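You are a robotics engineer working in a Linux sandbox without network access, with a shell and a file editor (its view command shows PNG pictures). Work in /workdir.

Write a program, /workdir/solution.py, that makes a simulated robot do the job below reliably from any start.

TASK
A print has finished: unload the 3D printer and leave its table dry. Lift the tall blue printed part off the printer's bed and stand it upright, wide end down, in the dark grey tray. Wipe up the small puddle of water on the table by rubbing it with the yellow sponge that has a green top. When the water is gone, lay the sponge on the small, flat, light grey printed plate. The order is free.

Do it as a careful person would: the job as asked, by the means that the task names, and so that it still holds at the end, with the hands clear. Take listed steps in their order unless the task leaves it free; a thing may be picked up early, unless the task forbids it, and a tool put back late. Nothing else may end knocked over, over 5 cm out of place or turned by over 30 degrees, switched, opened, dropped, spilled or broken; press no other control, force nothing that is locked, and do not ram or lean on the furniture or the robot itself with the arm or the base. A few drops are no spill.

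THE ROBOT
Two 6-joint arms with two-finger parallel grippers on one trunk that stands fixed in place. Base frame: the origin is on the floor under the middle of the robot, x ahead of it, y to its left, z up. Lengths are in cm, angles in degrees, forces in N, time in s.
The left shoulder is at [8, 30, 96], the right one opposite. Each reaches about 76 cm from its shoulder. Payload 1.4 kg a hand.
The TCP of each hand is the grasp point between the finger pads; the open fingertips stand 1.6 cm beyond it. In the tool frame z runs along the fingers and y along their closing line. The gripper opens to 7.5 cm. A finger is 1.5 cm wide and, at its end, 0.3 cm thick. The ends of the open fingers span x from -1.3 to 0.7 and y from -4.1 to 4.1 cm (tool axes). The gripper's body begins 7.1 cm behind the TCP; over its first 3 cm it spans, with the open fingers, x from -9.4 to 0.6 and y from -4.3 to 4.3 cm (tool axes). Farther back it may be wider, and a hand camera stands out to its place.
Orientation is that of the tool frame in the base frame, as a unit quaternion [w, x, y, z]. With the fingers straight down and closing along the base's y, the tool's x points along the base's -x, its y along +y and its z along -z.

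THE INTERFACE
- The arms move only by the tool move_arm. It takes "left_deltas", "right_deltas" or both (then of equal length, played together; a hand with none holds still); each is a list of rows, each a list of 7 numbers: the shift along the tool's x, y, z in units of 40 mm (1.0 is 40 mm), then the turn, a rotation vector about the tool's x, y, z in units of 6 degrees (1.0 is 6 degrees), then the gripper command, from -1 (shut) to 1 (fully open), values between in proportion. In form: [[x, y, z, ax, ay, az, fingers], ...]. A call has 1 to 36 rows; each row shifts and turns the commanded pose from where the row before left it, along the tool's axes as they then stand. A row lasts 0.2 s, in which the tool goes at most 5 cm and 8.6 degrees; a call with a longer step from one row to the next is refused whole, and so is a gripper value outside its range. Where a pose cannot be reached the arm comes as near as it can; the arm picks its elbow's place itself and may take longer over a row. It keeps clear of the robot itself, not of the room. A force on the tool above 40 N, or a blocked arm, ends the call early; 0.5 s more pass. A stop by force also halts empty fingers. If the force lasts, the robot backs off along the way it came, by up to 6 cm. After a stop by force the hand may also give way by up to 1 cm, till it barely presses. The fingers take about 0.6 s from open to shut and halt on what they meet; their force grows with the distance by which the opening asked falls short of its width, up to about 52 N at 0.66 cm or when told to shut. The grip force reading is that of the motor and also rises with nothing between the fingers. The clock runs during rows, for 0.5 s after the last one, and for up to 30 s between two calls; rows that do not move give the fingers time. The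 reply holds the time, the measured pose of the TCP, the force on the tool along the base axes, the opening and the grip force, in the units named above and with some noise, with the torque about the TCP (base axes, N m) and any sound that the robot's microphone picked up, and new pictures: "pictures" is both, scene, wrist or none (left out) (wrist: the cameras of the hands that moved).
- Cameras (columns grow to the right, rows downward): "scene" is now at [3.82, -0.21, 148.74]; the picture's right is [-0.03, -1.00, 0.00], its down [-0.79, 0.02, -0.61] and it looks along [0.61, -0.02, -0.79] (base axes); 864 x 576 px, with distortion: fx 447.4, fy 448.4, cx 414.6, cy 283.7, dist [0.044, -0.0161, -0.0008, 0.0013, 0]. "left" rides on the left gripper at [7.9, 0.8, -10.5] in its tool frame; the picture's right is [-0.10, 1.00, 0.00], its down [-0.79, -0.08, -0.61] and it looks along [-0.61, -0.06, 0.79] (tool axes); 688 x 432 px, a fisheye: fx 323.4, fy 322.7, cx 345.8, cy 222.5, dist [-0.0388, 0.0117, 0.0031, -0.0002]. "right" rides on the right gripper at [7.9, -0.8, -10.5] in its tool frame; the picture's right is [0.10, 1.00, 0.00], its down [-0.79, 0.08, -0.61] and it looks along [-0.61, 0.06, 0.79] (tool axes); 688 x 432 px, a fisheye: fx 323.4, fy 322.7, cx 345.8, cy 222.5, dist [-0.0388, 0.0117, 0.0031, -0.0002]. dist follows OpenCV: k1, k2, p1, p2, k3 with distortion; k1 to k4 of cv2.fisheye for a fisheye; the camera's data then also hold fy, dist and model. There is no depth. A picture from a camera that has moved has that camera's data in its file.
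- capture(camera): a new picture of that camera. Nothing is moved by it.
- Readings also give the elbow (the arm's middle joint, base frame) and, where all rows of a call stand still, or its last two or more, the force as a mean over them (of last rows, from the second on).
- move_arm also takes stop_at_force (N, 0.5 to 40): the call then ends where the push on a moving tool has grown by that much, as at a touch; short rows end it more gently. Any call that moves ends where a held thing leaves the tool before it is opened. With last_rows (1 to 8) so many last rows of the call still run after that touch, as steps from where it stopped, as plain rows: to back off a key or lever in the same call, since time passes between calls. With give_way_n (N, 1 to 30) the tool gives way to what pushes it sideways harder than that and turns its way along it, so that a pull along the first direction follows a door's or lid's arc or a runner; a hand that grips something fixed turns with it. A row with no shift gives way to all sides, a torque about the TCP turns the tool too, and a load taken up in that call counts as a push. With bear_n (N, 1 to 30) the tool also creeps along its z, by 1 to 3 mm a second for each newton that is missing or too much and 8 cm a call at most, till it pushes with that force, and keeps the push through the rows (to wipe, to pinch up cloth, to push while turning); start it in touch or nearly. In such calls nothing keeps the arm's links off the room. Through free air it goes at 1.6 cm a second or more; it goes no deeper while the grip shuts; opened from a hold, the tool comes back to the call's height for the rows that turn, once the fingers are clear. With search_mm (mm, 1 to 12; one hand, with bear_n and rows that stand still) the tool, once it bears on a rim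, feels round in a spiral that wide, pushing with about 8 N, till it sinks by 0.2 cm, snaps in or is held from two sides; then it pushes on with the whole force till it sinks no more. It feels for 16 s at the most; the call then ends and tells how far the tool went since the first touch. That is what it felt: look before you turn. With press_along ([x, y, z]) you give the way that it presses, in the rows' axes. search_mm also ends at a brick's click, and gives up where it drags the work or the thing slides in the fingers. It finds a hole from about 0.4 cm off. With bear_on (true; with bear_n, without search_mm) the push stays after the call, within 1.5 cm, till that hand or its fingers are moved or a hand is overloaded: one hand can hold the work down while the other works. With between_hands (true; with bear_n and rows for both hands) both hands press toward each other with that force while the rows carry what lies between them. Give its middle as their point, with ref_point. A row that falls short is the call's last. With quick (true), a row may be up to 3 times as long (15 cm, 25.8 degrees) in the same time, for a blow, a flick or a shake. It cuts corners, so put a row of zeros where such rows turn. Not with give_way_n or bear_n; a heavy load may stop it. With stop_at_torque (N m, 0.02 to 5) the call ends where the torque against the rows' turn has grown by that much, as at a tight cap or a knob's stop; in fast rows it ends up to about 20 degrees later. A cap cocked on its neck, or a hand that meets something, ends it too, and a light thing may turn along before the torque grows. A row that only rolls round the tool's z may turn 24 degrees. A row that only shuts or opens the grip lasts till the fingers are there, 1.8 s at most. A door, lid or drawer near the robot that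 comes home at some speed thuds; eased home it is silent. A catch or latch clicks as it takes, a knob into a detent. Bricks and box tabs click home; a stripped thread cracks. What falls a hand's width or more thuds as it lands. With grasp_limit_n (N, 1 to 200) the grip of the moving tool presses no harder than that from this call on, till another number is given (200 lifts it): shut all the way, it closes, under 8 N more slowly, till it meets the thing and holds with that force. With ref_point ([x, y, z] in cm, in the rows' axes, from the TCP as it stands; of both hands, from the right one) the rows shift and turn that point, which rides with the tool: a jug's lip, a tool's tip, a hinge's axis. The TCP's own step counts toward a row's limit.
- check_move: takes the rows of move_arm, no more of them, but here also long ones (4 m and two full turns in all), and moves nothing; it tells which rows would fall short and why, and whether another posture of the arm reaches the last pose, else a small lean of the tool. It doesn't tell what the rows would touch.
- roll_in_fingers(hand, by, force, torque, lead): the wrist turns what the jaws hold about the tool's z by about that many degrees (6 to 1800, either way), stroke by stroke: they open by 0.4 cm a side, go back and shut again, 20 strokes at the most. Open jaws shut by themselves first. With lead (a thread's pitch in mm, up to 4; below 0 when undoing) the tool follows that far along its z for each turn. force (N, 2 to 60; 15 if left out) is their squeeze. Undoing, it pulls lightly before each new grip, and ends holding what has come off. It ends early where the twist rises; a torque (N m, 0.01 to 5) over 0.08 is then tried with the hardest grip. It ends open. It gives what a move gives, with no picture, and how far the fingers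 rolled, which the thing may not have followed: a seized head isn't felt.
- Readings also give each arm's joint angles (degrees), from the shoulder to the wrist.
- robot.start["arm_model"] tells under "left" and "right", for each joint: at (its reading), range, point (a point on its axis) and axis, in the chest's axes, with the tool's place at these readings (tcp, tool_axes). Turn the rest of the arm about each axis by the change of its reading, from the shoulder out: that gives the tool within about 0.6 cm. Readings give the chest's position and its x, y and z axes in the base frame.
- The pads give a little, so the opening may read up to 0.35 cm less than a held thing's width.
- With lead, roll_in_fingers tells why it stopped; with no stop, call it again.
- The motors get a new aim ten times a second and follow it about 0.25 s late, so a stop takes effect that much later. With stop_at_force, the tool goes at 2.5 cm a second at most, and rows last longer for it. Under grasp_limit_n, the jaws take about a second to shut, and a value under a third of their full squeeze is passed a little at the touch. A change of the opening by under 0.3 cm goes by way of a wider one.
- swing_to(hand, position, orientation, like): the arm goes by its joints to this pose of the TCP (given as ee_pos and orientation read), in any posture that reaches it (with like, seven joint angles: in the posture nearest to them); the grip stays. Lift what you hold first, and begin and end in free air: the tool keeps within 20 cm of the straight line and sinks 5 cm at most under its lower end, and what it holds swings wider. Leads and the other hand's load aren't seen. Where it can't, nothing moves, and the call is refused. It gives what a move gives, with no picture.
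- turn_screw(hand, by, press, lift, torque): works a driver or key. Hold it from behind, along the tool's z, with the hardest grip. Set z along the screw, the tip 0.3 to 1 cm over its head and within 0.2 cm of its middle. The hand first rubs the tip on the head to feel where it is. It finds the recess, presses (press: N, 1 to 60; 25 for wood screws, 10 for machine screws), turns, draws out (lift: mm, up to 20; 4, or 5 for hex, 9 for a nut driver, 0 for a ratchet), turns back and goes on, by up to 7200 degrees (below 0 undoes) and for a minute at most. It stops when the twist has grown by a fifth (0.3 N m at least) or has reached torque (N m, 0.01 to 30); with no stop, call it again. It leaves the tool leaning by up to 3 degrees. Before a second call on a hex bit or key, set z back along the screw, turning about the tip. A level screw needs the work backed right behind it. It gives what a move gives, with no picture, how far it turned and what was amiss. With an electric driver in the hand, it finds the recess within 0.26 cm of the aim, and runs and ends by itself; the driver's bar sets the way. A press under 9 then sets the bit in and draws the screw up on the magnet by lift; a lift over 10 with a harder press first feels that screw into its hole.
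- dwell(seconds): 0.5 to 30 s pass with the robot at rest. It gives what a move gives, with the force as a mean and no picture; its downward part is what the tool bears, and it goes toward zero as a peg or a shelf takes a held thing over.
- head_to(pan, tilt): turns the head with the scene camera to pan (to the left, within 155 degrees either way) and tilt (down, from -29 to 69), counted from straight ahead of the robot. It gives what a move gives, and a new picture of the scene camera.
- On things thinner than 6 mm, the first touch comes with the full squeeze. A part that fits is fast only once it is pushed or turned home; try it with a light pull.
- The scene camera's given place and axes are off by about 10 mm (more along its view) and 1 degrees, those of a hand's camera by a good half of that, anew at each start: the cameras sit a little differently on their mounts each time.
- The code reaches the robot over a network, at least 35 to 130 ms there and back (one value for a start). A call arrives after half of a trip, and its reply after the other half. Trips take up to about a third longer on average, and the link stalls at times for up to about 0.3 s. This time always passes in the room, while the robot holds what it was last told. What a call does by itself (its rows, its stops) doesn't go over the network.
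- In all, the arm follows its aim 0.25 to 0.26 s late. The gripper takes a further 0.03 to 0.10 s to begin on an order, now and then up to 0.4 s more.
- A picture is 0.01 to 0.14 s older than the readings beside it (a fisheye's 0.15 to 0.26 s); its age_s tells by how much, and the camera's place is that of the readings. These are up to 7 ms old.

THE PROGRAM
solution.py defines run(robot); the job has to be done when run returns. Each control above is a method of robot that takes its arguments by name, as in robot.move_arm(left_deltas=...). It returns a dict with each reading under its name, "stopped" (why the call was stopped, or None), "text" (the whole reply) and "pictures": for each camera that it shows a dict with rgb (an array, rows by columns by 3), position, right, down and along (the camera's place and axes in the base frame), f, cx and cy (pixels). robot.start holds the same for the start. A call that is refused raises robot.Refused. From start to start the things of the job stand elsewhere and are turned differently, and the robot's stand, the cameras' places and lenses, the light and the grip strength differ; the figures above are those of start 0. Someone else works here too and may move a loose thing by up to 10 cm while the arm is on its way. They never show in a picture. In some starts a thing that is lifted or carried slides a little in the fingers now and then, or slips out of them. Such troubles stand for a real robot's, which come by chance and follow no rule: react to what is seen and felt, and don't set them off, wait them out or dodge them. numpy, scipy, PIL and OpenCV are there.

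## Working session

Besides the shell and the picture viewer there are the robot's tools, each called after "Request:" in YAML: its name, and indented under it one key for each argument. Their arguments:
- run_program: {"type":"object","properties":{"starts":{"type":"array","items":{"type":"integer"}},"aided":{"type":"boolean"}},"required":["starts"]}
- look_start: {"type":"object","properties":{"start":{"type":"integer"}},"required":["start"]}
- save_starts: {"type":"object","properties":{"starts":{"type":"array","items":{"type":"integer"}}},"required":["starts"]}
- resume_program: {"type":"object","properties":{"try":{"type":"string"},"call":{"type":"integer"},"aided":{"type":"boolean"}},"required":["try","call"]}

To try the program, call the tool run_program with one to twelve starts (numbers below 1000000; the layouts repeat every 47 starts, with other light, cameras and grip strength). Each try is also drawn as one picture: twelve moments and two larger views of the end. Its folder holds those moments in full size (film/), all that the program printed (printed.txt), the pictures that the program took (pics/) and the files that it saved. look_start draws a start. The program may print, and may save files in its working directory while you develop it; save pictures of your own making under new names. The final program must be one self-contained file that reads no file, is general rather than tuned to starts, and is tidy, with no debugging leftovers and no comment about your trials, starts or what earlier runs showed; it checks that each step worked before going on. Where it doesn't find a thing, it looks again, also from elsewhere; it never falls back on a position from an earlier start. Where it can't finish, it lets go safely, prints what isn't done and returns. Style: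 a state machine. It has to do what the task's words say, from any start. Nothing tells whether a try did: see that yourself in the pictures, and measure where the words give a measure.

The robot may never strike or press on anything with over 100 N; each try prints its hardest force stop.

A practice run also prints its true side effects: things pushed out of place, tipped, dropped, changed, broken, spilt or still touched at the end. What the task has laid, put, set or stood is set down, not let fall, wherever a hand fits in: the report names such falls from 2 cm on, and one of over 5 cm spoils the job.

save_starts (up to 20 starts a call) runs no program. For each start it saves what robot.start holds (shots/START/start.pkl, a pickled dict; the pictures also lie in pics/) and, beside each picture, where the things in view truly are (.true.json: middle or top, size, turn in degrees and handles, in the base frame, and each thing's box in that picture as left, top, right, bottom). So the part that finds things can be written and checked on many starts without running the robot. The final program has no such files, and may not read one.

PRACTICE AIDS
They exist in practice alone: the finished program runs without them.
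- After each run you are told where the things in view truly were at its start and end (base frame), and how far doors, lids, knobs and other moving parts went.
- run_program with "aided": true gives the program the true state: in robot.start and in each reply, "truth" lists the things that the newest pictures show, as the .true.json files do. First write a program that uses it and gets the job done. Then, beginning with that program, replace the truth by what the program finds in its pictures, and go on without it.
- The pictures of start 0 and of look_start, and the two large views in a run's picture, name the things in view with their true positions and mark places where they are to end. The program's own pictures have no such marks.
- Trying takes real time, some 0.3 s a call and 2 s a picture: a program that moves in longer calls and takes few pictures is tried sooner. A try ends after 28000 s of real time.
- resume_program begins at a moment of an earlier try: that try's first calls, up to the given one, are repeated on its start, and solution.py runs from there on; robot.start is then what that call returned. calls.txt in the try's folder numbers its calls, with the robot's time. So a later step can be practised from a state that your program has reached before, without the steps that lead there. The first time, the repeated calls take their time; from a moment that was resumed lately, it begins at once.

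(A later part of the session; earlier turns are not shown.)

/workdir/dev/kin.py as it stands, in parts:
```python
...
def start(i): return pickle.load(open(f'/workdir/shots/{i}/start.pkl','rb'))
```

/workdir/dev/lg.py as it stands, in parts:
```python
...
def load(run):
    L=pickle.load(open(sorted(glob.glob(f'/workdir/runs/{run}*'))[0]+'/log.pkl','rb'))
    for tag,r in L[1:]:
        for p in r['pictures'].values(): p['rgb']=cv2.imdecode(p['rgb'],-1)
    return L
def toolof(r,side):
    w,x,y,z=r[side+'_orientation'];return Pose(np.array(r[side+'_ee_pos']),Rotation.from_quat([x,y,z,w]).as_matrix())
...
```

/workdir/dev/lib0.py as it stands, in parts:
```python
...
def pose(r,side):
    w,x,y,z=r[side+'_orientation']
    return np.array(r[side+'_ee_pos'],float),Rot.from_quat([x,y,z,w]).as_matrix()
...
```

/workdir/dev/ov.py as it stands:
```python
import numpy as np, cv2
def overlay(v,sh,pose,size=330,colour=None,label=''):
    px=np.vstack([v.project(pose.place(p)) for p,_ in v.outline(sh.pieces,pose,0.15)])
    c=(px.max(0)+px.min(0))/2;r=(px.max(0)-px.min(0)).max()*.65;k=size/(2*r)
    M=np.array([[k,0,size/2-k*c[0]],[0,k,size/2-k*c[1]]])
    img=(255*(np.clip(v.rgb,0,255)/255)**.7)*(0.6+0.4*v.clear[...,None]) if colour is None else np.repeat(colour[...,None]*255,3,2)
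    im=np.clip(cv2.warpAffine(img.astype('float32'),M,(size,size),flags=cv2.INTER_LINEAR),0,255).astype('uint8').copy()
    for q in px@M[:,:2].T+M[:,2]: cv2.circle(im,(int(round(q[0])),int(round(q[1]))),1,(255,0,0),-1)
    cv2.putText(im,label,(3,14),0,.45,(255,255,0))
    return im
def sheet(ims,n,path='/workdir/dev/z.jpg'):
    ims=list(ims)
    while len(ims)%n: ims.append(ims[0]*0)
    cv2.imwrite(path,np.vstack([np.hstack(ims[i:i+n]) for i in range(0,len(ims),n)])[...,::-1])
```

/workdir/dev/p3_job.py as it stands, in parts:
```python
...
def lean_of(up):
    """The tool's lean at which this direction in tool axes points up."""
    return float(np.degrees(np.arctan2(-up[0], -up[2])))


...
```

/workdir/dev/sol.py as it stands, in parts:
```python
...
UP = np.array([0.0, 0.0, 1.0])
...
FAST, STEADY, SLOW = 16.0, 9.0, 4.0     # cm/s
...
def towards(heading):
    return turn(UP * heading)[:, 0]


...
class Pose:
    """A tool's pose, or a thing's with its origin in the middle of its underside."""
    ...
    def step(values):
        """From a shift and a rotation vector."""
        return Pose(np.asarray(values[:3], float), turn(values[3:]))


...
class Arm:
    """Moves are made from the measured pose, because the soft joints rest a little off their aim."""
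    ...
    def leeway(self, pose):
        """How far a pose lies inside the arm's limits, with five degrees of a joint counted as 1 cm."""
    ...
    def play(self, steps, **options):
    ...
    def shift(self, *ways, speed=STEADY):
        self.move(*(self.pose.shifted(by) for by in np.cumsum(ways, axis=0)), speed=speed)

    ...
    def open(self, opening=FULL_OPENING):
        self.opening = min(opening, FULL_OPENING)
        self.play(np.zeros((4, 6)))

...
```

```bash
cd /workdir/dev; cat > t12.py <<'E'
from lg import *
L=load(sys.argv[1]);a,b=map(int,sys.argv[2:4])
class R: pass
r0=R();r0.start=L[0][1];A=Arm(r0,'left');cmd=A.pose
for k,(t,r) in enumerate(L[1:],1):
    if 'left_deltas' not in r['kw']: continue
    for row in r['kw']['left_deltas']: cmd=cmd@Pose.step(np.r_[np.array(row[:3])*4,np.array(row[3:6])*6])
    p=toolof(r,'left')
    if r['stopped']: cmd=p
    T=[x for x in r.get('truth') or [] if x['name'].startswith('blue')]
    if a<=k<=b: print(k,'cmd',cmd.at,f'{lean_of(cmd.axes[2]):.1f} lw {A.leeway(cmd):.2f} | meas',p.at,f'{lean_of(p.axes[2]):.1f} lw {A.leeway(p):.2f}',np.array(r['left_joint angles'])[[1,3,4]],[(x['centre'],x['tilt']) for x in T],' '.join(l for l in r['text'].split('\n') if 'short' in l or 'reach' in l)[:90])
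E
python3 t12.py 011_start4 33 57; python3 - <<'E'
import pickle
s=pickle.load(open('/workdir/shots/4/start.pkl','rb'))
for j in s['arm_model']['left']['joints'] if 'joints' in s['arm_model']['left'] else s['arm_model']['left'].items(): print(j)
E
```

```text
33 cmd [ 65.71  24.58 109.64] 89.9 lw 11.83 | meas [ 64.16  24.7  109.93] 87.2 lw 12.79 [ 17.7  99.  -23.9] [([81.0, 23.9, 105.8], 0)] 
34 cmd [ 65.71  24.58 109.64] 89.9 lw 11.83 | meas [ 64.16  24.68 109.94] 87.2 lw 12.76 [ 17.7  99.  -23.9] [([81.0, 23.9, 105.8], 0)] 
35 cmd [ 75.62  24.29 107.58] 103.7 lw 6.93 | meas [ 74.06  24.12 107.79] 101.1 lw 8.14 [ 42.8  79.2 -43.1] [([81.0, 23.9, 105.8], 0)] 
36 cmd [ 75.54  24.6  107.21] 103.5 lw 7.11 | meas [ 74.06  24.51 108.16] 101.9 lw 8.16 [ 42.7  79.3 -44.1] [([81.0, 23.9, 105.8], 0)] 
37 cmd [ 75.46  24.52 106.47] 102.6 lw 7.27 | meas [ 74.07  24.48 107.79] 101.9 lw 8.24 [ 43.   79.6 -44.5] [([81.0, 23.9, 105.8], 0)] 
38 cmd [ 75.46  24.52 106.47] 102.6 lw 7.27 | meas [ 74.07  24.48 107.79] 101.9 lw 8.24 [ 43.   79.6 -44.4] [([81.0, 23.9, 105.8], 0)] 
39 cmd [ 83.61  23.75 106.76] 105.7 lw -0.67 | meas [ 82.51  23.82 105.3 ] 102.0 lw 0.50 [ 72.   30.6 -24.6] [([81.0, 23.9, 105.8], 0)] 
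40 cmd [ 83.16  23.63 109.42] 108.7 lw -0.62 | meas [ 82.08  23.61 108.01] 105.7 lw 0.61 [ 70.   32.2 -27.9] [([81.0, 23.9, 105.8], 0)] 
41 cmd [ 83.16  23.63 109.42] 108.7 lw -0.62 | meas [ 82.09  23.64 107.96] 105.7 lw 0.61 [ 70.   32.2 -27.9] [([81.0, 23.9, 105.8], 0)] 
42 cmd [ 84.55  23.38 110.55] 109.0 lw -2.22 | meas [ 81.87  23.66 112.61] 109.6 lw -0.04 [ 74.4  16.5 -20.6] [([81.0, 23.9, 105.8], 0)] left hand out of reach, approached as far as the arm can: row 2 (row 2: the arm is stretch
43 cmd [ 86.18  23.11 106.94] 105.4 lw -3.28 | meas [ 82.88  23.45 106.88] 104.3 lw -0.04 [ 78.8  15.6 -18.7] [([81.0, 23.9, 105.8], 0)] left hand out of reach, approached as far as the arm can: row 2 (row 2: the arm is stretch
44 cmd [ 86.79  23.04 109.1 ] 107.1 lw -4.20 | meas [ 82.86  23.66 107.16] 104.7 lw -0.04 [ 78.1  16.9 -19.7] [([81.0, 23.9, 105.8], 0)] left hand out of reach, approached as far as the arm can: row 1 (row 1: the arm is stretch
45 cmd [ 87.38  22.77 110.98] 108.4 lw -5.14 | meas [ 82.55  23.51 109.15] 106.8 lw -0.04 [ 77.9  14.7 -19.2] [([81.0, 23.9, 105.8], 0)] left hand out of reach, approached as far as the arm can: row 1 (row 1: the arm is stretch
46 cmd [ 87.38  22.77 110.98] 108.4 lw -5.14 | meas [ 82.55  23.5  109.14] 106.8 lw -0.04 [ 77.9  14.7 -19.2] [([81.0, 23.9, 105.8], 0)] 
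47 cmd [ 86.5   22.77 109.57] 100.7 lw -4.46 | meas [ 81.61  23.59 107.16] 98.6 lw 0.69 [ 67.   33.2 -18.8] [([81.0, 23.9, 105.8], 0)] 
48 cmd [ 86.49  22.68 110.17] 101.0 lw -4.56 | meas [ 81.74  23.49 107.86] 98.8 lw 0.42 [ 68.2  29.3 -16.4] [([81.0, 23.9, 105.8], 0)] 
49 cmd [ 86.49  22.68 110.17] 101.0 lw -4.56 | meas [ 81.74  23.49 107.88] 98.8 lw 0.41 [ 68.3  29.2 -16.3] [([81.0, 23.9, 105.8], 0)] 
50 cmd [ 87.5   22.49 110.42] 108.2 lw -5.17 | meas [ 82.69  23.34 107.82] 104.3 lw -0.04 [ 77.   17.2 -18.5] [([81.0, 23.9, 105.8], 0)] 
51 cmd [ 87.5   22.49 110.42] 108.2 lw -5.17 | meas [ 82.84  23.32 107.01] 104.5 lw -0.03 [ 78.3  16.7 -19.5] [([81.0, 23.9, 105.8], 0)] 
52 cmd [ 87.5   22.49 110.42] 108.2 lw -5.17 | meas [ 82.72  23.35 107.59] 104.7 lw -0.01 [ 76.3  19.4 -20.5] [([80.5, 23.9, 106.0], 1)] 
53 cmd [ 85.11  22.73 115.29] 108.2 lw -4.01 | meas [ 82.15  23.38 111.03] 107.3 lw -0.05 [ 75.1  16.4 -18.9] [([81.4, 23.8, 105.9], 2)] left hand out of reach, approached as far as the arm can: row 3 (row 3: the arm is stretch
54 cmd [ 85.11  22.73 115.29] 108.2 lw -4.01 | meas [ 81.38  23.45 114.68] 112.6 lw -0.02 [ 74.   15.5 -22.1] [([82.3, 23.7, 105.8], 2)] 
55 cmd [ 71.37  24.05 118.36] 108.2 lw 7.78 | meas [ 68.94  24.53 111.16] 104.2 lw 7.68 [ 30.3  94.9 -49.5] [([70.7, 24.3, 105.6], 56)] 
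56 cmd [ 71.37  24.05 118.36] 108.2 lw 7.78 | meas [ 68.71  24.4  110.08] 102.5 lw 7.82 [ 30.2  96.1 -48.8] [([71.4, 24.2, 108.5], 59)] 
('at', [-0.2, 5.06, 0.0, 87.48, 88.28, 90.25, -0.2])
('range', [[-148.0, 173.0], [-88.0, 118.0], [0.0, 0.0], [2.0, 175.0], [-88.0, 88.0], [2.0, 178.0], [-118.0, 118.0]])
('point', [[6.0, 30.0, -4.09], [8.0, 30.0, 0.0], [8.0, 30.0, 0.0], [10.33, 30.01, 26.3], [35.07, 30.1, 31.21], [38.91, 30.11, 23.75], [34.91, 30.11, 20.28]])
('axis', [[0.0, 0.0, -1.0], [-0.0034, 1.0, 0.0], [0.0, 0.0, 0.0], [-0.0034, 1.0, 0.0], [-0.0034, 1.0, 0.0], [0.9999, 0.0034, -0.0143], [0.0143, -0.0042, 0.9999]])
('slides', [False, False, False, False, False, False, False])
('tcp', [30.33, 30.17, 7.24])
('tool_axes', [[-0.9999, 0.0001, 0.0143], [0.0002, 1.0, 0.0042], [-0.0143, 0.0042, -0.9999]])
```

```bash
cd /workdir/dev; python3 lg.py 0.45 011_start4:41,46,49,51,54,56,57,78
```

```text
(no output)
```

View /workdir/dev/z.jpg

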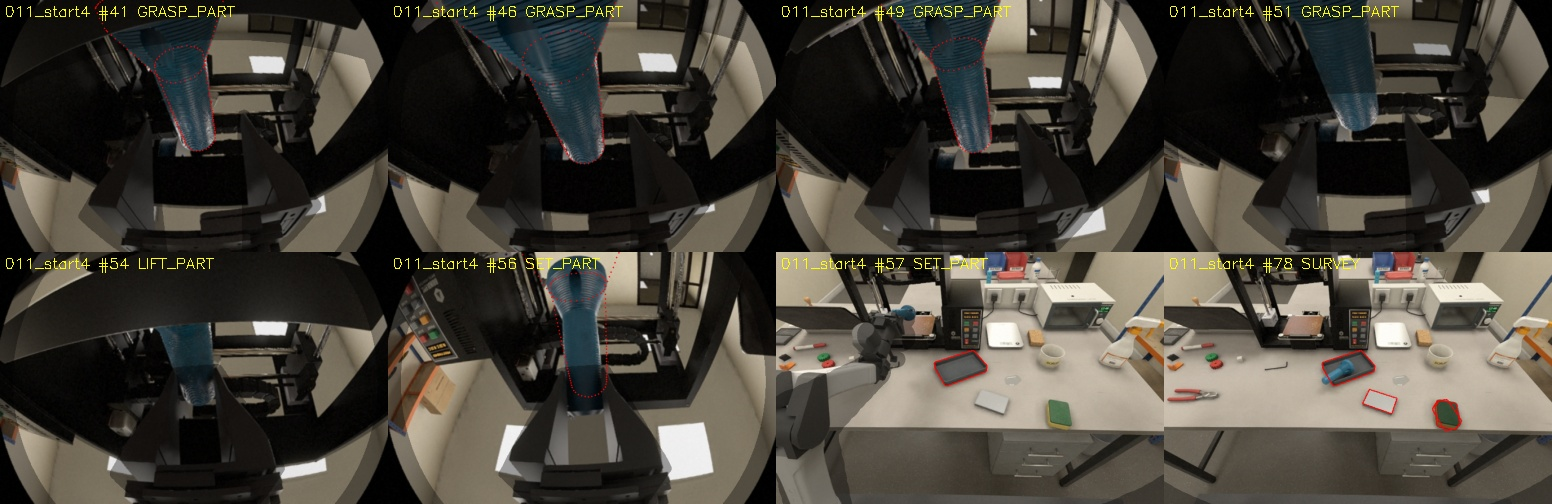

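```bash
cd /workdir/dev; cat > t13.py <<'E'
from lg import *
for run in sys.argv[1:]:
    L=load(run);print(run);n=0
    for k,(t,r) in enumerate(L[1:],1):
        if t not in('LIFT_PART','SET_PART') and not(t=='GRASP_PART' and r['left_width']<4): continue
        p=toolof(r,'left');T=[x for x in r.get('truth') or [] if x['name'].startswith('blue')]
        n+=1
        if n>9: break
        if T: print('  ',k,r['time'],r['call'][:4],len(r['kw'].get('left_deltas',[])),p.at,f'{lean_of(p.axes[2]):.1f}','true-read',np.array(T[0]['centre'])-p.at,T[0]['tilt'],np.array(r['left_joint angles'])[[1,3,4]],r['left_wrist_force'])
L=load('011_start4');print(L[53][1]['text'][-700:])
E
python3 t13.py 011_start4 010_start4 011_start9 011_start16 011_start20 010_start22
```

```text
011_start4
   52 81.6 move 8 [ 82.72  23.35 107.59] 104.7 true-read [-2.22  0.55 -1.59] 1 [ 76.3  19.4 -20.5] [-6.2, 0.6, -0.5]
   53 82.8 move 8 [ 82.15  23.38 111.03] 107.3 true-read [-0.75  0.42 -5.13] 2 [ 75.1  16.4 -18.9] [-4.5, -0.2, 1.4]
   54 83.6 move 1 [ 81.38  23.45 114.68] 112.6 true-read [ 0.92  0.25 -8.88] 2 [ 74.   15.5 -22.1] [-3.4, 0.3, 2.4]
   55 86.9 move 13 [ 68.94  24.53 111.16] 104.2 true-read [ 1.76 -0.23 -5.56] 56 [ 30.3  94.9 -49.5] [4.7, 0.0, -2.9]
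   56 87.7 move 1 [ 68.71  24.4  110.08] 102.5 true-read [ 2.69 -0.2  -1.58] 59 [ 30.2  96.1 -48.8] [-3.3, 0.1, -4.3]
   57 89.0 head 0 [ 68.83  24.39 110.7 ] 103.2 true-read [ 3.17 -0.29  1.5 ] 63 [ 30.1  95.4 -48.8] [-2.6, 0.8, -4.3]
   58 92.5 move 13 [ 61.71   5.13 109.36] 101.1 true-read [ 1.09 -3.73  0.64] 59 [ 33.1  92.8 -50.5] [-5.0, 2.5, 0.0]
   59 93.7 move 3 [ 61.87   4.9  107.71] 100.0 true-read [ 1.03 -3.8   0.59] 58 [ 34.9  92.8 -51.2] [0.6, -0.7, 2.7]
   60 94.5 move 1 [ 61.87   4.88 107.7 ] 100.2 true-read [ 1.03 -3.88  0.6 ] 58 [ 34.9  92.8 -51.2] [0.2, -0.3, 1.2]
010_start4
   70 120.7 move 8 [ 82.9   23.74 106.77] 104.1 true-read [-2.5   0.26 -0.57] 1 [ 77.9  17.7 -19.8] [-1.0, -0.5, -0.2]
   71 122.7 move 7 [ 81.03  23.71 112.75] 107.4 true-read [-1.73  0.19 -6.65] 6 [ 65.1  32.7 -25.2] [1.3, -0.7, -2.3]
   72 123.5 move 1 [ 81.21  23.71 110.41] 102.8 true-read [-1.61  0.19 -2.71] 6 [ 65.1  33.5 -21.4] [-10.9, 0.7, -4.6]
   73 125.8 move 8 [ 67.25  24.93 109.63] 101.8 true-read [-2.05  0.07 -5.03] 3 [ 27.2 101.  -50.1] [1.8, -1.3, -3.0]
   74 126.6 move 1 [ 67.11  24.96 108.81] 100.8 true-read [-1.01  0.04 -1.21] 5 [ 27.3 102.  -50. ] [-2.5, 0.3, -3.4]
   75 127.8 head 0 [ 67.17  24.96 109.24] 101.4 true-read [-0.67  0.04 -0.14] 7 [ 27.3 101.4 -50. ] [-2.0, -0.1, -3.9]
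   76 129.3 move 3 [ 67.37  24.94 107.87] 103.4 true-read [-0.77  0.06 -0.07] 9 [ 29.9 103.2 -56.6] [-2.0, 0.5, 1.2]
   77 132.6 move 13 [ 62.74   4.35 104.02] 89.4 true-read [-0.84 -0.15 -0.62] 8 [ 32.6  93.4 -35.4] [-9.2, 3.8, -1.8]
   78 133.3 move 1 [ 62.74   4.35 104.04] 89.4 true-read [-0.84 -0.15 -0.64] 8 [ 32.6  93.4 -35.4] [-6.3, 1.9, -0.9]
011_start9
   24 39.0 move 8 [ 80.51  23.5  111.03] 98.4 true-read [ 0.49  0.2  -5.23] 1 [ 62.6  32.6 -13.6] [7.0, -0.3, -0.7]
   25 41.2 move 8 [ 79.03  23.61 115.14] 99.1 true-read [ 0.57  0.19 -5.24] 1 [ 57.5  33.6 -10.2] [0.9, -0.2, -0.6]
   26 42.0 move 1 [ 79.02  23.6  115.16] 99.1 true-read [ 0.58  0.2  -5.26] 1 [ 57.5  33.7 -10.2] [6.9, 0.9, 0.5]
   27 45.2 move 13 [ 65.11  24.85 117.16] 99.1 true-read [ 0.49  0.15 -5.06] 2 [ 17.4  94.3 -30.8] [5.7, -0.6, 0.1]
   28 46.0 move 1 [ 65.11  24.85 117.14] 99.1 true-read [ 0.49  0.15 -5.04] 2 [ 17.4  94.3 -30.8] [5.3, 0.7, 0.0]
   29 47.2 head 0 [ 65.11  24.84 117.14] 99.1 true-read [ 0.49  0.16 -5.04] 2 [ 17.4  94.3 -30.8] [4.9, -0.1, -0.3]
   30 49.2 move 5 [ 64.92  24.91 111.23] 100.5 true-read [ 0.58  0.09 -4.93] 3 [ 20.8 105.1 -46.4] [2.7, 1.0, 1.8]
   31 53.2 move 17 [ 68.75  -3.38 109.1 ] 83.9 true-read [-0.45  0.78 -5.1 ] 15 [51.6 43.9  0.6] [-12.9, 7.0, -4.5]
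   32 53.9 move 1 [ 68.73  -3.39 109.13] 83.9 true-read [-0.43  0.79 -5.13] 15 [51.6 43.9  0.6] [-7.6, 4.2, -4.2]
011_start16
   26 40.6 move 8 [ 80.56  29.77 109.98] 94.9 true-read [ 0.44 -0.77 -4.18] 1 [62.  32.9 -9.7] [9.5, 0.2, 1.2]
   27 42.7 move 8 [ 79.15  29.77 113.94] 95.3 true-read [ 0.45 -0.77 -4.24] 1 [57.8 32.1 -5. ] [15.2, 0.0, 2.4]
   28 43.5 move 1 [ 79.15  29.77 113.94] 95.3 true-read [ 0.45 -0.77 -4.24] 1 [57.7 32.1 -5. ] [9.6, -0.4, 0.9]
   29 46.8 move 13 [ 65.08  29.88 116.08] 95.6 true-read [ 0.42 -0.38 -4.08] 1 [ 17.   93.9 -26.5] [6.6, -0.1, 0.7]
   30 47.5 move 1 [ 65.08  29.89 116.06] 95.6 true-read [ 0.42 -0.39 -4.06] 1 [ 17.   93.9 -26.5] [5.2, -0.3, 1.1]
   31 48.7 head 0 [ 65.08  29.89 116.06] 95.6 true-read [ 0.42 -0.39 -4.06] 1 [ 17.   94.  -26.5] [5.1, -0.3, 0.5]
   32 50.7 move 5 [ 64.84  29.97 109.99] 96.8 true-read [ 0.56 -0.47 -3.99] 2 [ 20.  105.4 -42.2] [0.2, -0.3, 2.4]
   33 54.2 move 14 [ 66.74   6.61 107.49] 89.0 true-read [ 0.16 -0.11 -3.99] 6 [ 33.5  83.3 -25.9] [-9.5, 4.8, -2.6]
   34 54.9 move 1 [ 66.77   6.59 107.55] 89.1 true-read [ 0.13 -0.09 -4.05] 6 [ 33.6  83.2 -25.8] [-5.5, 1.3, -2.6]
011_start20
   25 39.4 move 8 [ 81.77  28.79 108.11] 99.9 true-read [-0.77  0.01 -2.31] 1 [ 66.4  33.5 -19.8] [1.3, 0.4, -0.5]
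   26 41.6 move 8 [ 80.78  28.77 110.45] 97.4 true-read [-0.88  0.03 -2.55] 3 [ 62.5  33.2 -13.1] [10.6, 0.6, -1.5]
   27 42.4 move 1 [ 80.79  28.78 110.4 ] 97.4 true-read [-0.89  0.02 -2.5 ] 3 [ 62.6  33.2 -13.1] [3.1, 0.2, -2.2]
   28 43.7 move 3 [ 80.17  28.77 112.15] 97.5 true-read [-0.77  0.03 -2.45] 3 [ 60.2  33.8 -11.5] [-6.8, 0.1, -3.3]
   29 44.5 move 1 [ 80.16  28.8  112.2 ] 97.5 true-read [-0.76  0.   -2.4 ] 3 [ 60.2  33.8 -11.5] [2.3, 0.5, -1.1]
   30 47.8 move 13 [ 65.93  28.99 114.24] 97.3 true-read [-0.63  0.01 -2.14] 3 [ 19.7  96.2 -33.2] [6.4, 0.8, 0.8]
   31 48.6 move 1 [ 65.94  28.98 114.22] 97.3 true-read [-0.64  0.02 -2.12] 3 [ 19.7  96.2 -33.2] [4.4, 0.2, 0.8]
   32 49.8 head 0 [ 65.93  28.98 114.22] 97.3 true-read [-0.63  0.02 -2.12] 3 [ 19.7  96.2 -33.2] [4.8, -0.4, 0.0]
   33 51.6 move 4 [ 65.81  28.97 108.39] 98.4 true-read [-0.71  0.03 -2.09] 2 [ 23.8 105.6 -47.8] [0.3, 0.0, 2.4]
010_start22
   23 36.8 move 8 [ 78.62  18.7  107.53] 86.8 true-read [-2.62  0.2  -1.73] 0 [60.  34.4 -1.2] [0.3, -0.1, 0.2]
   24 38.8 move 7 [ 78.1   18.86 110.8 ] 88.9 true-read [-2.6   0.14 -1.9 ] 2 [58.3 32.1  0.7] [11.5, -1.9, 1.1]
   25 39.7 move 1 [ 78.1   18.85 110.76] 88.9 true-read [-2.6   0.15 -1.86] 2 [58.4 32.1  0.7] [7.0, -0.4, 0.5]
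   26 42.5 move 8 [ 63.64  21.06 108.37] 86.9 true-read [-3.84  0.34 -7.27] 7 [ 18.4 101.4 -26.7] [-7.5, 0.8, -3.4]
   27 43.3 move 1 [ 63.75  21.07 108.68] 87.1 true-read [-2.35  0.13 -3.38] 2 [ 18.4 100.8 -26.4] [-5.9, 1.3, -3.4]
   28 44.6 head 0 [ 63.86  21.07 109.08] 87.6 true-read [-1.66 -0.07 -1.28] 1 [ 18.4 100.4 -26.4] [-5.9, 0.9, -2.8]
   29 45.9 move 2 [ 64.13  21.04 107.71] 88.4 true-read [-1.63 -0.04 -1.31] 2 [ 19.9 102.4 -30.7] [-0.6, -0.7, 1.8]
   30 48.5 move 10 [ 53.52   9.28 103.94] 94.3 true-read [-1.42 -0.28 -1.24] 8 [ 12.8 128.1 -55.3] [3.9, -0.8, -0.5]
   31 49.6 move 2 [ 53.18   9.35 105.49] 96.1 true-read [-1.48 -0.35 -1.19] 10 [ 10.9 128.3 -55.5] [2.4, -1.3, 0.9]
 angles: [4.9, 75.1, 0.0, 16.4, -18.9, 89.9, 0.2]
left_elbow: [33.42, 27.59, 102.8]
left hand out of reach, approached as far as the arm can: row 3 (row 3: the arm is stretched; short by 0.6 cm and 0.0 degrees)
right_ee_pos: [21.13, -55.89, 102.96]
right_orientation: [0.15, 0.49, 0.855, -0.082]
right_wrist_force: [0.3, 0.0, 0.9]
right_wrist_torque: [0.03, -0.03, 0.02]
right_width: 7.5
right_gripper_force: 0.1
right_joint angles: [-60.0, -1.6, 0.0, 94.7, 67.2, 89.5, -0.3]
right_elbow: [6.6, -31.09, 122.39]
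left joints allow a turn about the tool's z of: [30.0, -40.0]
chest position: [0.0, -0.01, 96.01]
chest axes: [[1.0, 0.0, 0.0], [0.0, 1.0, 0.0], [0.0, 0.0, 1.0]]
head pan, tilt: [0.0, 47.0]
```

```bash
cd /workdir/dev; cat sol.py > ../solution.py; cat >> ../solution.py <<'E'


def run(robot):
    np.set_printoptions(precision=2, suppress=True, linewidth=200)
    arm = Arm(robot, "left"); arm.opening = 0
    def show(tag, r):
        T = [x for x in r.get('truth') or [] if x['name'].startswith('blue')]
        print(tag, r['time'], arm.pose.at, f'{lean_of(arm.pose.axes[2]):.1f} lw {arm.leeway(arm.pose):.2f}', [(np.array(x['centre']) - arm.pose.at, x['tilt']) for x in T], np.array(r['left_joint angles'])[[1, 3, 4]], r['stopped'] or '')
    def watch(tag, n=4):
        for k in range(n):
            show(tag, arm.play(np.zeros((1, 6))))
    robot.head_to(pan=0, tilt=47)
    watch('start')
    arm.shift(3.5 * UP, speed=SLOW); watch('up', 3)
    ahead = towards(arm.heading)
    for d in (5, 4, 2.5, 1.5, 1.0, 0.5, -0.5, -1.0, -1.5, -2.5, -4, -5):
        arm.shift(d * ahead, speed=SLOW); watch(f'{d:+.1f}', 5)
E
```

```text
(no output)
```

Request:
resume_program:
  try: "010_start4"
  call: 75
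  aided: true

```text
start 4: the program crashed; ended at 160 s after 35 calls; force stops 0; side effects: blue part is still touched; sponge was laid on the spill, not wiped over it; blue part does not stay where it was left; picture: runs/012_start4/film.png
truly, at the start (base frame, cm): blue printed part middle [81.0, 23.9, 105.8], turned -90.0 degrees; finished parts tray middle [63.4, 1.9, 91.4], turned -63.0 degrees; sponge middle [39.9, -32.0, 91.6]; grey printed plate middle [45.4, -10.1, 90.7], turned -113.0 degrees; hex key middle [65.0, 34.0, 90.2], turned -78.0 degrees; pliers middle [47.2, 59.9, 90.8], turned -90.0 degrees
truly, at the end (base frame, cm): blue printed part middle [79.1, 24.1, 117.2], turned -92.0 degrees; finished parts tray middle [63.4, 1.9, 91.4], turned -63.0 degrees; sponge middle [39.9, -32.0, 91.6]; grey printed plate middle [45.4, -10.1, 90.7], turned -113.0 degrees; head cable chain middle [86.0, 30.9, 122.0], slid to 0.0 (shut 0.0, open 5.5); printer gantry middle [90.8, 23.0, 121.9], slid to 0.01 (shut 0.0, open 16.8); print head middle [95.3, 18.6, 122.4], slid to 0.0 (shut 0.0, open 11.0); print bed middle [84.5, 23.5, 98.0], slid to 17.0 (shut 0.0, open 17.0); filament printer middle [90.5, 20.2, 118.1], turned -90.0 degrees; print key middle [75.4, -0.7, 106.1], slid to -0.0 (shut 0.0, open 0.3); bed cable chain middle [89.0, 16.1, 93.0], slid to 8.5 (shut 0.0, open 8.5); heat key middle [75.4, -0.7, 103.0], slid to -0.0 (shut 0.0, open 0.3); stop key middle [75.4, -4.3, 106.1], slid to -0.0 (shut 0.0, open 0.3); bed key middle [75.4, -0.7, 99.9], slid to -0.0 (shut 0.0, open 0.3); feed key middle [75.4, -4.3, 103.0], slid to -0.0 (shut 0.0, open 0.3); hex key middle [65.0, 34.0, 90.2], turned -78.0 degrees
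truly, parts that move: print bed slides from 0 (shut) to 170 (open) mm: 170 at the start, 170 to 170 on the way, 170 at the end; head cable chain slides from 0 (shut) to 55 (open) mm: 0 at the start, 0 to 0 on the way, 0 at the end; print key slides from 0 (shut) to 3 (open) mm: -0 at the start, -0 to -0 on the way, -0 at the end; heat key slides from 0 (shut) to 3 (open) mm: -0 at the start, -0 to -0 on the way, -0 at the end; printer gantry slides from 0 (shut) to 168 (open) mm: 0 at the start, 0 to 0.1 on the way, 0.1 at the end; bed key slides from 0 (shut) to 3 (open) mm: -0 at the start, -0 to -0 on the way, -0 at the end; printer power switch turns from -14 (shut) to 14 (open) degrees: 14 at the start, 14 to 14 on the way, 14 at the end; stop key slides from 0 (shut) to 3 (open) mm: -0 at the start, -0 to -0 on the way, -0 at the end
0.75,  0.11, -0.24]), 9)] [ 43.9  62.9 -30.6] 
+4.0 145.3 [ 75.65  24.3  115.14] 103.7 lw 4.61 [(array([-0.75,  0.1 , -0.24]), 9)] [ 43.9  62.9 -30.6] 
+4.0 146.2 [ 75.65  24.3  115.15] 103.7 lw 4.60 [(array([-0.75,  0.1 , -0.25]), 9)] [ 43.9  62.9 -30.6] 
+4.0 146.9 [ 75.65  24.3  115.15] 103.7 lw 4.60 [(array([-0.75,  0.1 , -0.25]), 9)] [ 43.9  62.9 -30.6] 
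+4.0 147.7 [ 75.65  24.3  115.15] 103.7 lw 4.60 [(array([-0.75,  0.1 , -0.25]), 9)] [ 43.9  62.9 -30.6] 
+2.5 149.9 [ 78.21  24.08 115.26] 103.7 lw 2.18 [(array([-0.91,  0.12, -0.26]), 9)] [ 52.3  47.7 -23.9] 
+2.5 150.7 [ 78.2   24.08 115.27] 103.7 lw 2.18 [(array([-0.9 ,  0.12, -0.27]), 9)] [ 52.3  47.7 -23.9] 
+2.5 151.5 [ 78.21  24.08 115.27] 103.9 lw 2.19 [(array([-0.91,  0.12, -0.27]), 9)] [ 52.3  47.7 -23.9] 
+2.5 152.3 [ 78.21  24.08 115.27] 103.9 lw 2.19 [(array([-0.91,  0.12, -0.27]), 9)] [ 52.3  47.7 -23.9] 
+2.5 153.1 [ 78.21  24.09 115.27] 103.9 lw 2.19 [(array([-0.81,  0.11, -0.27]), 9)] [ 52.3  47.7 -23.9] 
+1.5 154.9 [ 80.06  23.92 114.22] 102.6 lw 0.65 [(array([-1.06,  0.18, -0.52]), 8)] [ 61.1  32.4 -16. ] 
+1.5 155.9 [ 80.06  23.92 114.21] 102.5 lw 0.65 [(array([-1.06,  0.18, -0.51]), 8)] [ 61.1  32.4 -16. ] 
+1.5 156.7 [ 80.06  23.92 114.2 ] 102.5 lw 0.65 [(array([-1.06,  0.18, -0.5 ]), 8)] [ 61.1  32.4 -16. ] 
+1.5 157.5 [ 80.06  23.93 114.2 ] 102.5 lw 0.65 [(array([-1.06,  0.17, -0.5 ]), 8)] [ 61.1  32.4 -16. ] 
+1.5 158.3 [ 80.06  23.93 114.19] 102.5 lw 0.65 [(array([-1.06,  0.17, -0.49]), 8)] [ 61.   32.5 -16. ] 
Traceback (most recent call last):
  File "solution.py", line 1305, in run
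    arm.shift(d * ahead, speed=SLOW); watch(f'{d:+.1f}', 5)
                                      ~~~~~^^^^^^^^^^^^^^^^
  File "solution.py", line 1299, in watch
    show(tag, arm.play(np.zeros((1, 6))))
    ~~~~^^^^^^^^^^^^^^^^^^^^^^^^^^^^^^^^^
  File "solution.py", line 1296, in show
    print(tag, r['time'], arm.pose.at, f'{lean_of(arm.pose.axes[2]):.1f} lw {arm.leeway(arm.pose):.2f}', [(np.array(x['centre']) - arm.pose.at, x['tilt']) for x in T], np.array(r['left_joint angles'])[[1, 3, 4]], r['stopped'] or '')
                                                                                                                                                ~^^^^^^^^
KeyError: 'tilt'
```

```bash
cd /workdir/dev; sed -i "s/x\['tilt'\]) for x in T/x.get('tilt')) for x in T/; s/watch(f'{d:+.1f}', 5)/watch(f'{d:+.1f}', 4)/; s/arm.shift(d \* ahead, speed=SLOW); watch/show('   mv', arm.play([np.r_[d * ahead @ arm.pose.axes, 0, 0, 0] \/ (int(abs(d) \/ .8) + 1)] * (int(abs(d) \/ .8) + 1))); watch/" ../solution.py; tail -8 ../solution.py
```

```text
        for k in range(n):
            show(tag, arm.play(np.zeros((1, 6))))
    robot.head_to(pan=0, tilt=47)
    watch('start')
    arm.shift(3.5 * UP, speed=SLOW); watch('up', 3)
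    ahead = towards(arm.heading)
    for d in (5, 4, 2.5, 1.5, 1.0, 0.5, -0.5, -1.0, -1.5, -2.5, -4, -5):
        show('   mv', arm.play([np.r_[d * ahead @ arm.pose.axes, 0, 0, 0] / (int(abs(d) / .8) + 1)] * (int(abs(d) / .8) + 1))); watch(f'{d:+.1f}', 4)
```

Request:
resume_program:
  try: "010_start4"
  call: 75
  aided: true

```text
start 4: the program ran to its end; ended at 191 s after 69 calls; force stops 0; side effects: blue part is still touched; sponge was laid on the spill, not wiped over it; picture: runs/013_start4/film.png
truly, at the start (base frame, cm): blue printed part middle [81.0, 23.9, 105.8], turned -90.0 degrees; finished parts tray middle [63.4, 1.9, 91.4], turned -63.0 degrees; sponge middle [39.9, -32.0, 91.6]; grey printed plate middle [45.4, -10.1, 90.7], turned -113.0 degrees; hex key middle [65.0, 34.0, 90.2], turned -78.0 degrees; pliers middle [47.2, 59.9, 90.8], turned -90.0 degrees
truly, at the end (base frame, cm): blue printed part middle [65.9, 25.2, 113.3], turned -92.0 degrees; finished parts tray middle [63.4, 1.9, 91.4], turned -63.0 degrees; sponge middle [39.9, -32.0, 91.6]; grey printed plate middle [45.4, -10.1, 90.7], turned -113.0 degrees; head cable chain middle [86.0, 30.9, 122.0], slid to 0.0 (shut 0.0, open 5.5); hex key middle [65.0, 34.0, 90.2], turned -78.0 degrees; print bed middle [84.5, 23.5, 98.0], slid to 17.0 (shut 0.0, open 17.0); printer gantry middle [90.8, 23.0, 121.9], slid to 0.01 (shut 0.0, open 16.8); print key middle [75.4, -0.7, 106.1], slid to -0.0 (shut 0.0, open 0.3); heat key middle [75.4, -0.7, 103.0], slid to -0.0 (shut 0.0, open 0.3); bed key middle [75.4, -0.7, 99.9], slid to -0.0 (shut 0.0, open 0.3); print head middle [95.3, 18.6, 122.4], slid to 0.0 (shut 0.0, open 11.0); stop key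 middle [75.4, -4.3, 106.1], slid to -0.0 (shut 0.0, open 0.3); printer power switch middle [75.2, -0.7, 96.7], turned to 14.0 degrees (shut -14.0, open 14.0); feed key middle [75.4, -4.3, 103.0], slid to -0.0 (shut 0.0, open 0.3); bed cable chain middle [89.0, 16.1, 93.0], slid to 8.5 (shut 0.0, open 8.5)
truly, parts that move: print bed slides from 0 (shut) to 170 (open) mm: 170 at the start, 170 to 170 on the way, 170 at the end; head cable chain slides from 0 (shut) to 55 (open) mm: 0 at the start, 0 to 0 on the way, 0 at the end; printer gantry slides from 0 (shut) to 168 (open) mm: 0.1 at the start, 0.1 to 0.1 on the way, 0.1 at the end; print key slides from 0 (shut) to 3 (open) mm: -0 at the start, -0 to -0 on the way, -0 at the end; heat key slides from 0 (shut) to 3 (open) mm: -0 at the start, -0 to -0 on the way, -0 at the end; bed key slides from 0 (shut) to 3 (open) mm: -0 at the start, -0 to -0 on the way, -0 at the end; printer power switch turns from -14 (shut) to 14 (open) degrees: 14 at the start, 14 to 14 on the way, 14 at the end; bed cable chain slides from 0 (shut) to 85 (open) mm: 85 at the start, 85 to 85 on the way, 85 at the end
3 114.06] 102.8 lw 1.53 [(array([-1.02,  0.17, -0.36]), 8)] [ 56.2  42.3 -21.5] 
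-1.0 169.9 [ 79.2   24.02 114.48] 103.4 lw 1.48 [(array([-1.  ,  0.18, -0.38]), 9)] [ 56.2  41.8 -21.5] 
-1.0 170.7 [ 79.2   24.02 114.49] 103.6 lw 1.50 [(array([-1.  ,  0.18, -0.39]), 9)] [ 56.2  41.8 -21.5] 
-1.0 171.5 [ 79.2   24.02 114.5 ] 103.6 lw 1.49 [(array([-1.  ,  0.18, -0.3 ]), 9)] [ 56.2  41.8 -21.5] 
   mv 172.6 [ 78.21  24.1  112.25] 101.0 lw 2.85 [(array([-0.81,  0.2 , -0.55]), 6)] [ 52.   52.3 -25.4] 
-1.5 173.4 [ 78.24  24.07 112.09] 100.9 lw 2.86 [(array([-0.84,  0.23, -0.39]), 6)] [ 52.1  52.5 -25.4] 
-1.5 174.2 [ 78.24  24.07 112.12] 100.9 lw 2.85 [(array([-0.84,  0.23, -0.42]), 6)] [ 52.   52.5 -25.4] 
-1.5 174.9 [ 78.23  24.08 112.14] 100.9 lw 2.85 [(array([-0.83,  0.22, -0.44]), 6)] [ 52.   52.4 -25.4] 
-1.5 175.7 [ 78.21  24.1  112.18] 100.9 lw 2.86 [(array([-0.81,  0.2 , -0.38]), 6)] [ 52.   52.4 -25.4] 
   mv 177.1 [ 75.64  24.31 113.33] 102.2 lw 5.07 [(array([-0.64,  0.19, -0.33]), 8)] [ 44.   65.2 -31.4] 
-2.5 177.9 [ 75.65  24.32 113.31] 102.1 lw 5.05 [(array([-0.65,  0.18, -0.31]), 8)] [ 44.   65.2 -31.4] 
-2.5 178.8 [ 75.65  24.32 113.31] 102.1 lw 5.06 [(array([-0.65,  0.18, -0.31]), 8)] [ 44.   65.2 -31.4] 
-2.5 179.5 [ 75.64  24.32 113.31] 102.1 lw 5.06 [(array([-0.64,  0.18, -0.31]), 8)] [ 44.   65.2 -31.4] 
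-2.5 180.3 [ 75.64  24.32 113.31] 102.1 lw 5.06 [(array([-0.64,  0.18, -0.31]), 8)] [ 44.   65.3 -31.4] 
   mv 182.1 [ 71.52  24.69 113.45] 102.3 lw 8.87 [(array([-0.62,  0.11, -0.25]), 8)] [ 33.8  82.2 -38.3] 
-4.0 182.9 [ 71.53  24.69 113.43] 102.3 lw 8.87 [(array([-0.63,  0.11, -0.23]), 8)] [ 33.8  82.2 -38.3] 
-4.0 183.7 [ 71.52  24.69 113.43] 102.3 lw 8.88 [(array([-0.62,  0.11, -0.23]), 8)] [ 33.8  82.2 -38.3] 
-4.0 184.5 [ 71.52  24.69 113.43] 102.3 lw 8.88 [(array([-0.62,  0.11, -0.23]), 8)] [ 33.8  82.2 -38.3] 
-4.0 185.3 [ 71.52  24.69 113.43] 102.3 lw 8.88 [(array([-0.62,  0.11, -0.23]), 8)] [ 33.8  82.2 -38.3] 
   mv 187.3 [ 66.57  25.05 113.43] 102.5 lw 8.72 [(array([-0.67,  0.15, -0.13]), 8)] [ 23.1  98.6 -44.1] 
-5.0 188.1 [ 66.57  25.05 113.41] 102.5 lw 8.71 [(array([-0.67,  0.15, -0.11]), 8)] [ 23.1  98.6 -44.1] 
-5.0 188.9 [ 66.57  25.05 113.41] 102.5 lw 8.71 [(array([-0.67,  0.15, -0.11]), 8)] [ 23.1  98.6 -44.1] 
-5.0 189.7 [ 66.56  25.05 113.41] 102.5 lw 8.71 [(array([-0.66,  0.15, -0.11]), 8)] [ 23.1  98.6 -44.1] 
-5.0 190.5 [ 66.56  25.05 113.41] 102.5 lw 8.71 [(array([-0.66,  0.15, -0.11]), 8)] [ 23.1  98.6 -44.1]
```

```bash
cd /workdir/dev; grep -v "^+[245]" ../runs/013_start4/printed.txt | sed 's/array//; s/  */ /g' | sed -n '8,60p'
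```

```text
 mv 138.2 [ 71.61 24.59 115.06] 103.7 lw 8.37 [(([-0.71, 0.11, -0.16]), 9)] [ 33.6 80.2 -37.6] 
 mv 143.2 [ 75.64 24.27 115.13] 103.7 lw 4.62 [(([-0.74, 0.13, -0.23]), 9)] [ 43.9 62.9 -30.6] 
 mv 147.7 [ 78.2 24.07 115.17] 103.7 lw 2.22 [(([-0.9 , 0.13, -0.27]), 9)] [ 52.3 47.9 -23.9] 
 mv 151.9 [ 80.12 23.94 113.8 ] 101.9 lw 0.65 [(([-1.22, 0.16, 2.5 ]), 10)] [ 61.1 32.6 -15.6] 
+1.5 152.7 [ 80.14 23.91 114.21] 102.7 lw 0.59 [(([-1.14, 0.19, -0.51]), 8)] [ 61.5 31.7 -15.9] 
+1.5 153.5 [ 80.19 23.91 114.07] 102.5 lw 0.57 [(([-1.19, 0.19, -0.47]), 8)] [ 61.5 31.9 -15.9] 
+1.5 154.3 [ 80.19 23.92 114.07] 102.5 lw 0.57 [(([-1.19, 0.18, -0.47]), 8)] [ 61.5 31.9 -15.9] 
+1.5 155.1 [ 80.19 23.92 114.06] 102.5 lw 0.57 [(([-1.19, 0.18, -0.46]), 8)] [ 61.5 31.9 -15.9] 
 mv 156.1 [ 80.35 23.88 116.2 ] 104.7 lw -0.04 [(([-0.75, 0.22, 1.6 ]), 12)] [68.3 15.5 -8.5] 
+1.0 156.9 [ 80.3 23.93 116.4 ] 104.9 lw -0.05 [(([-0.5 , 0.07, -0.3 ]), 10)] [67.6 16.6 -9.2] 
+1.0 157.7 [ 80.33 23.91 116.23] 104.7 lw -0.03 [(([-0.53, 0.19, -0.13]), 10)] [67.7 16.8 -9.2] 
+1.0 158.5 [ 80.34 23.91 116.22] 104.7 lw -0.04 [(([-0.54, 0.19, -0.12]), 10)] [67.7 16.8 -9.2] 
+1.0 159.3 [ 80.34 23.91 116.22] 104.7 lw -0.04 [(([-0.54, 0.19, -0.12]), 10)] [67.7 16.8 -9.2] 
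 mv 160.1 [ 80.34 23.91 116.22] 104.7 lw -0.04 [(([-0.54, 0.19, -0.12]), 10)] [67.7 16.8 -9.2] 
+0.5 160.9 [ 80.34 23.92 116.22] 104.7 lw -0.04 [(([-0.44, 0.18, -0.12]), 10)] [67.7 16.8 -9.1] 
+0.5 161.7 [ 80.34 23.92 116.21] 104.7 lw -0.04 [(([-0.44, 0.18, -0.11]), 10)] [67.7 16.7 -9.1] 
+0.5 162.5 [ 80.34 23.92 116.21] 104.7 lw -0.04 [(([-0.44, 0.18, -0.11]), 10)] [67.7 16.7 -9.1] 
+0.5 163.3 [ 80.34 23.92 116.21] 104.7 lw -0.04 [(([-0.44, 0.18, -0.11]), 10)] [67.7 16.7 -9.1] 
 mv 164.1 [ 80.29 23.94 114.23] 103.1 lw 0.50 [(([-1.59, 0.26, -1.13]), 8)] [ 62.3 30.6 -15.9] 
-0.5 164.9 [ 80.2 23.93 114.5 ] 103.3 lw 0.51 [(([-1.5 , 0.27, -0.6 ]), 9)] [ 61.9 30.9 -16.1] 
-0.5 165.7 [ 80.2 23.93 114.51] 103.3 lw 0.51 [(([-1.5 , 0.27, -0.61]), 9)] [ 61.9 30.9 -16.1] 
-0.5 166.5 [ 80.19 23.93 114.52] 103.3 lw 0.51 [(([-1.49, 0.27, -0.52]), 9)] [ 61.9 30.9 -16.1] 
-0.5 167.3 [ 80.19 23.93 114.54] 103.3 lw 0.51 [(([-1.49, 0.27, -0.54]), 9)] [ 61.9 30.9 -16.1] 
 mv 168.3 [ 79.27 24.01 114.46] 103.7 lw 1.46 [(([-1.17, 0.19, -3.86]), 6)] [ 56.5 41.6 -21.8] 
-1.0 169.1 [ 79.22 24.03 114.06] 102.8 lw 1.53 [(([-1.02, 0.17, -0.36]), 8)] [ 56.2 42.3 -21.5] 
-1.0 169.9 [ 79.2 24.02 114.48] 103.4 lw 1.48 [(([-1. , 0.18, -0.38]), 9)] [ 56.2 41.8 -21.5] 
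-1.0 170.7 [ 79.2 24.02 114.49] 103.6 lw 1.50 [(([-1. , 0.18, -0.39]), 9)] [ 56.2 41.8 -21.5] 
-1.0 171.5 [ 79.2 24.02 114.5 ] 103.6 lw 1.49 [(([-1. , 0.18, -0.3 ]), 9)] [ 56.2 41.8 -21.5] 
 mv 172.6 [ 78.21 24.1 112.25] 101.0 lw 2.85 [(([-0.81, 0.2 , -0.55]), 6)] [ 52. 52.3 -25.4] 
-1.5 173.4 [ 78.24 24.07 112.09] 100.9 lw 2.86 [(([-0.84, 0.23, -0.39]), 6)] [ 52.1 52.5 -25.4] 
-1.5 174.2 [ 78.24 24.07 112.12] 100.9 lw 2.85 [(([-0.84, 0.23, -0.42]), 6)] [ 52. 52.5 -25.4] 
-1.5 174.9 [ 78.23 24.08 112.14] 100.9 lw 2.85 [(([-0.83, 0.22, -0.44]), 6)] [ 52. 52.4 -25.4] 
-1.5 175.7 [ 78.21 24.1 112.18] 100.9 lw 2.86 [(([-0.81, 0.2 , -0.38]), 6)] [ 52. 52.4 -25.4] 
 mv 177.1 [ 75.64 24.31 113.33] 102.2 lw 5.07 [(([-0.64, 0.19, -0.33]), 8)] [ 44. 65.2 -31.4] 
-2.5 177.9 [ 75.65 24.32 113.31] 102.1 lw 5.05 [(([-0.65, 0.18, -0.31]), 8)] [ 44. 65.2 -31.4] 
-2.5 178.8 [ 75.65 24.32 113.31] 102.1 lw 5.06 [(([-0.65, 0.18, -0.31]), 8)] [ 44. 65.2 -31.4] 
-2.5 179.5 [ 75.64 24.32 113.31] 102.1 lw 5.06 [(([-0.64, 0.18, -0.31]), 8)] [ 44. 65.2 -31.4] 
-2.5 180.3 [ 75.64 24.32 113.31] 102.1 lw 5.06 [(([-0.64, 0.18, -0.31]), 8)] [ 44. 65.3 -31.4] 
 mv 182.1 [ 71.52 24.69 113.45] 102.3 lw 8.87 [(([-0.62, 0.11, -0.25]), 8)] [ 33.8 82.2 -38.3] 
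-4.0 182.9 [ 71.53 24.69 113.43] 102.3 lw 8.87 [(([-0.63, 0.11, -0.23]), 8)] [ 33.8 82.2 -38.3] 
-4.0 183.7 [ 71.52 24.69 113.43] 102.3 lw 8.88 [(([-0.62, 0.11, -0.23]), 8)] [ 33.8 82.2 -38.3] 
-4.0 184.5 [ 71.52 24.69 113.43] 102.3 lw 8.88 [(([-0.62, 0.11, -0.23]), 8)] [ 33.8 82.2 -38.3] 
-4.0 185.3 [ 71.52 24.69 113.43] 102.3 lw 8.88 [(([-0.62, 0.11, -0.23]), 8)] [ 33.8 82.2 -38.3] 
 mv 187.3 [ 66.57 25.05 113.43] 102.5 lw 8.72 [(([-0.67, 0.15, -0.13]), 8)] [ 23.1 98.6 -44.1] 
-5.0 188.1 [ 66.57 25.05 113.41] 102.5 lw 8.71 [(([-0.67, 0.15, -0.11]), 8)] [ 23.1 98.6 -44.1] 
-5.0 188.9 [ 66.57 25.05 113.41] 102.5 lw 8.71 [(([-0.67, 0.15, -0.11]), 8)] [ 23.1 98.6 -44.1] 
-5.0 189.7 [ 66.56 25.05 113.41] 102.5 lw 8.71 [(([-0.66, 0.15, -0.11]), 8)] [ 23.1 98.6 -44.1] 
-5.0 190.5 [ 66.56 25.05 113.41] 102.5 lw 8.71 [(([-0.66, 0.15, -0.11]), 8)] [ 23.1 98.6 -44.1] 
```

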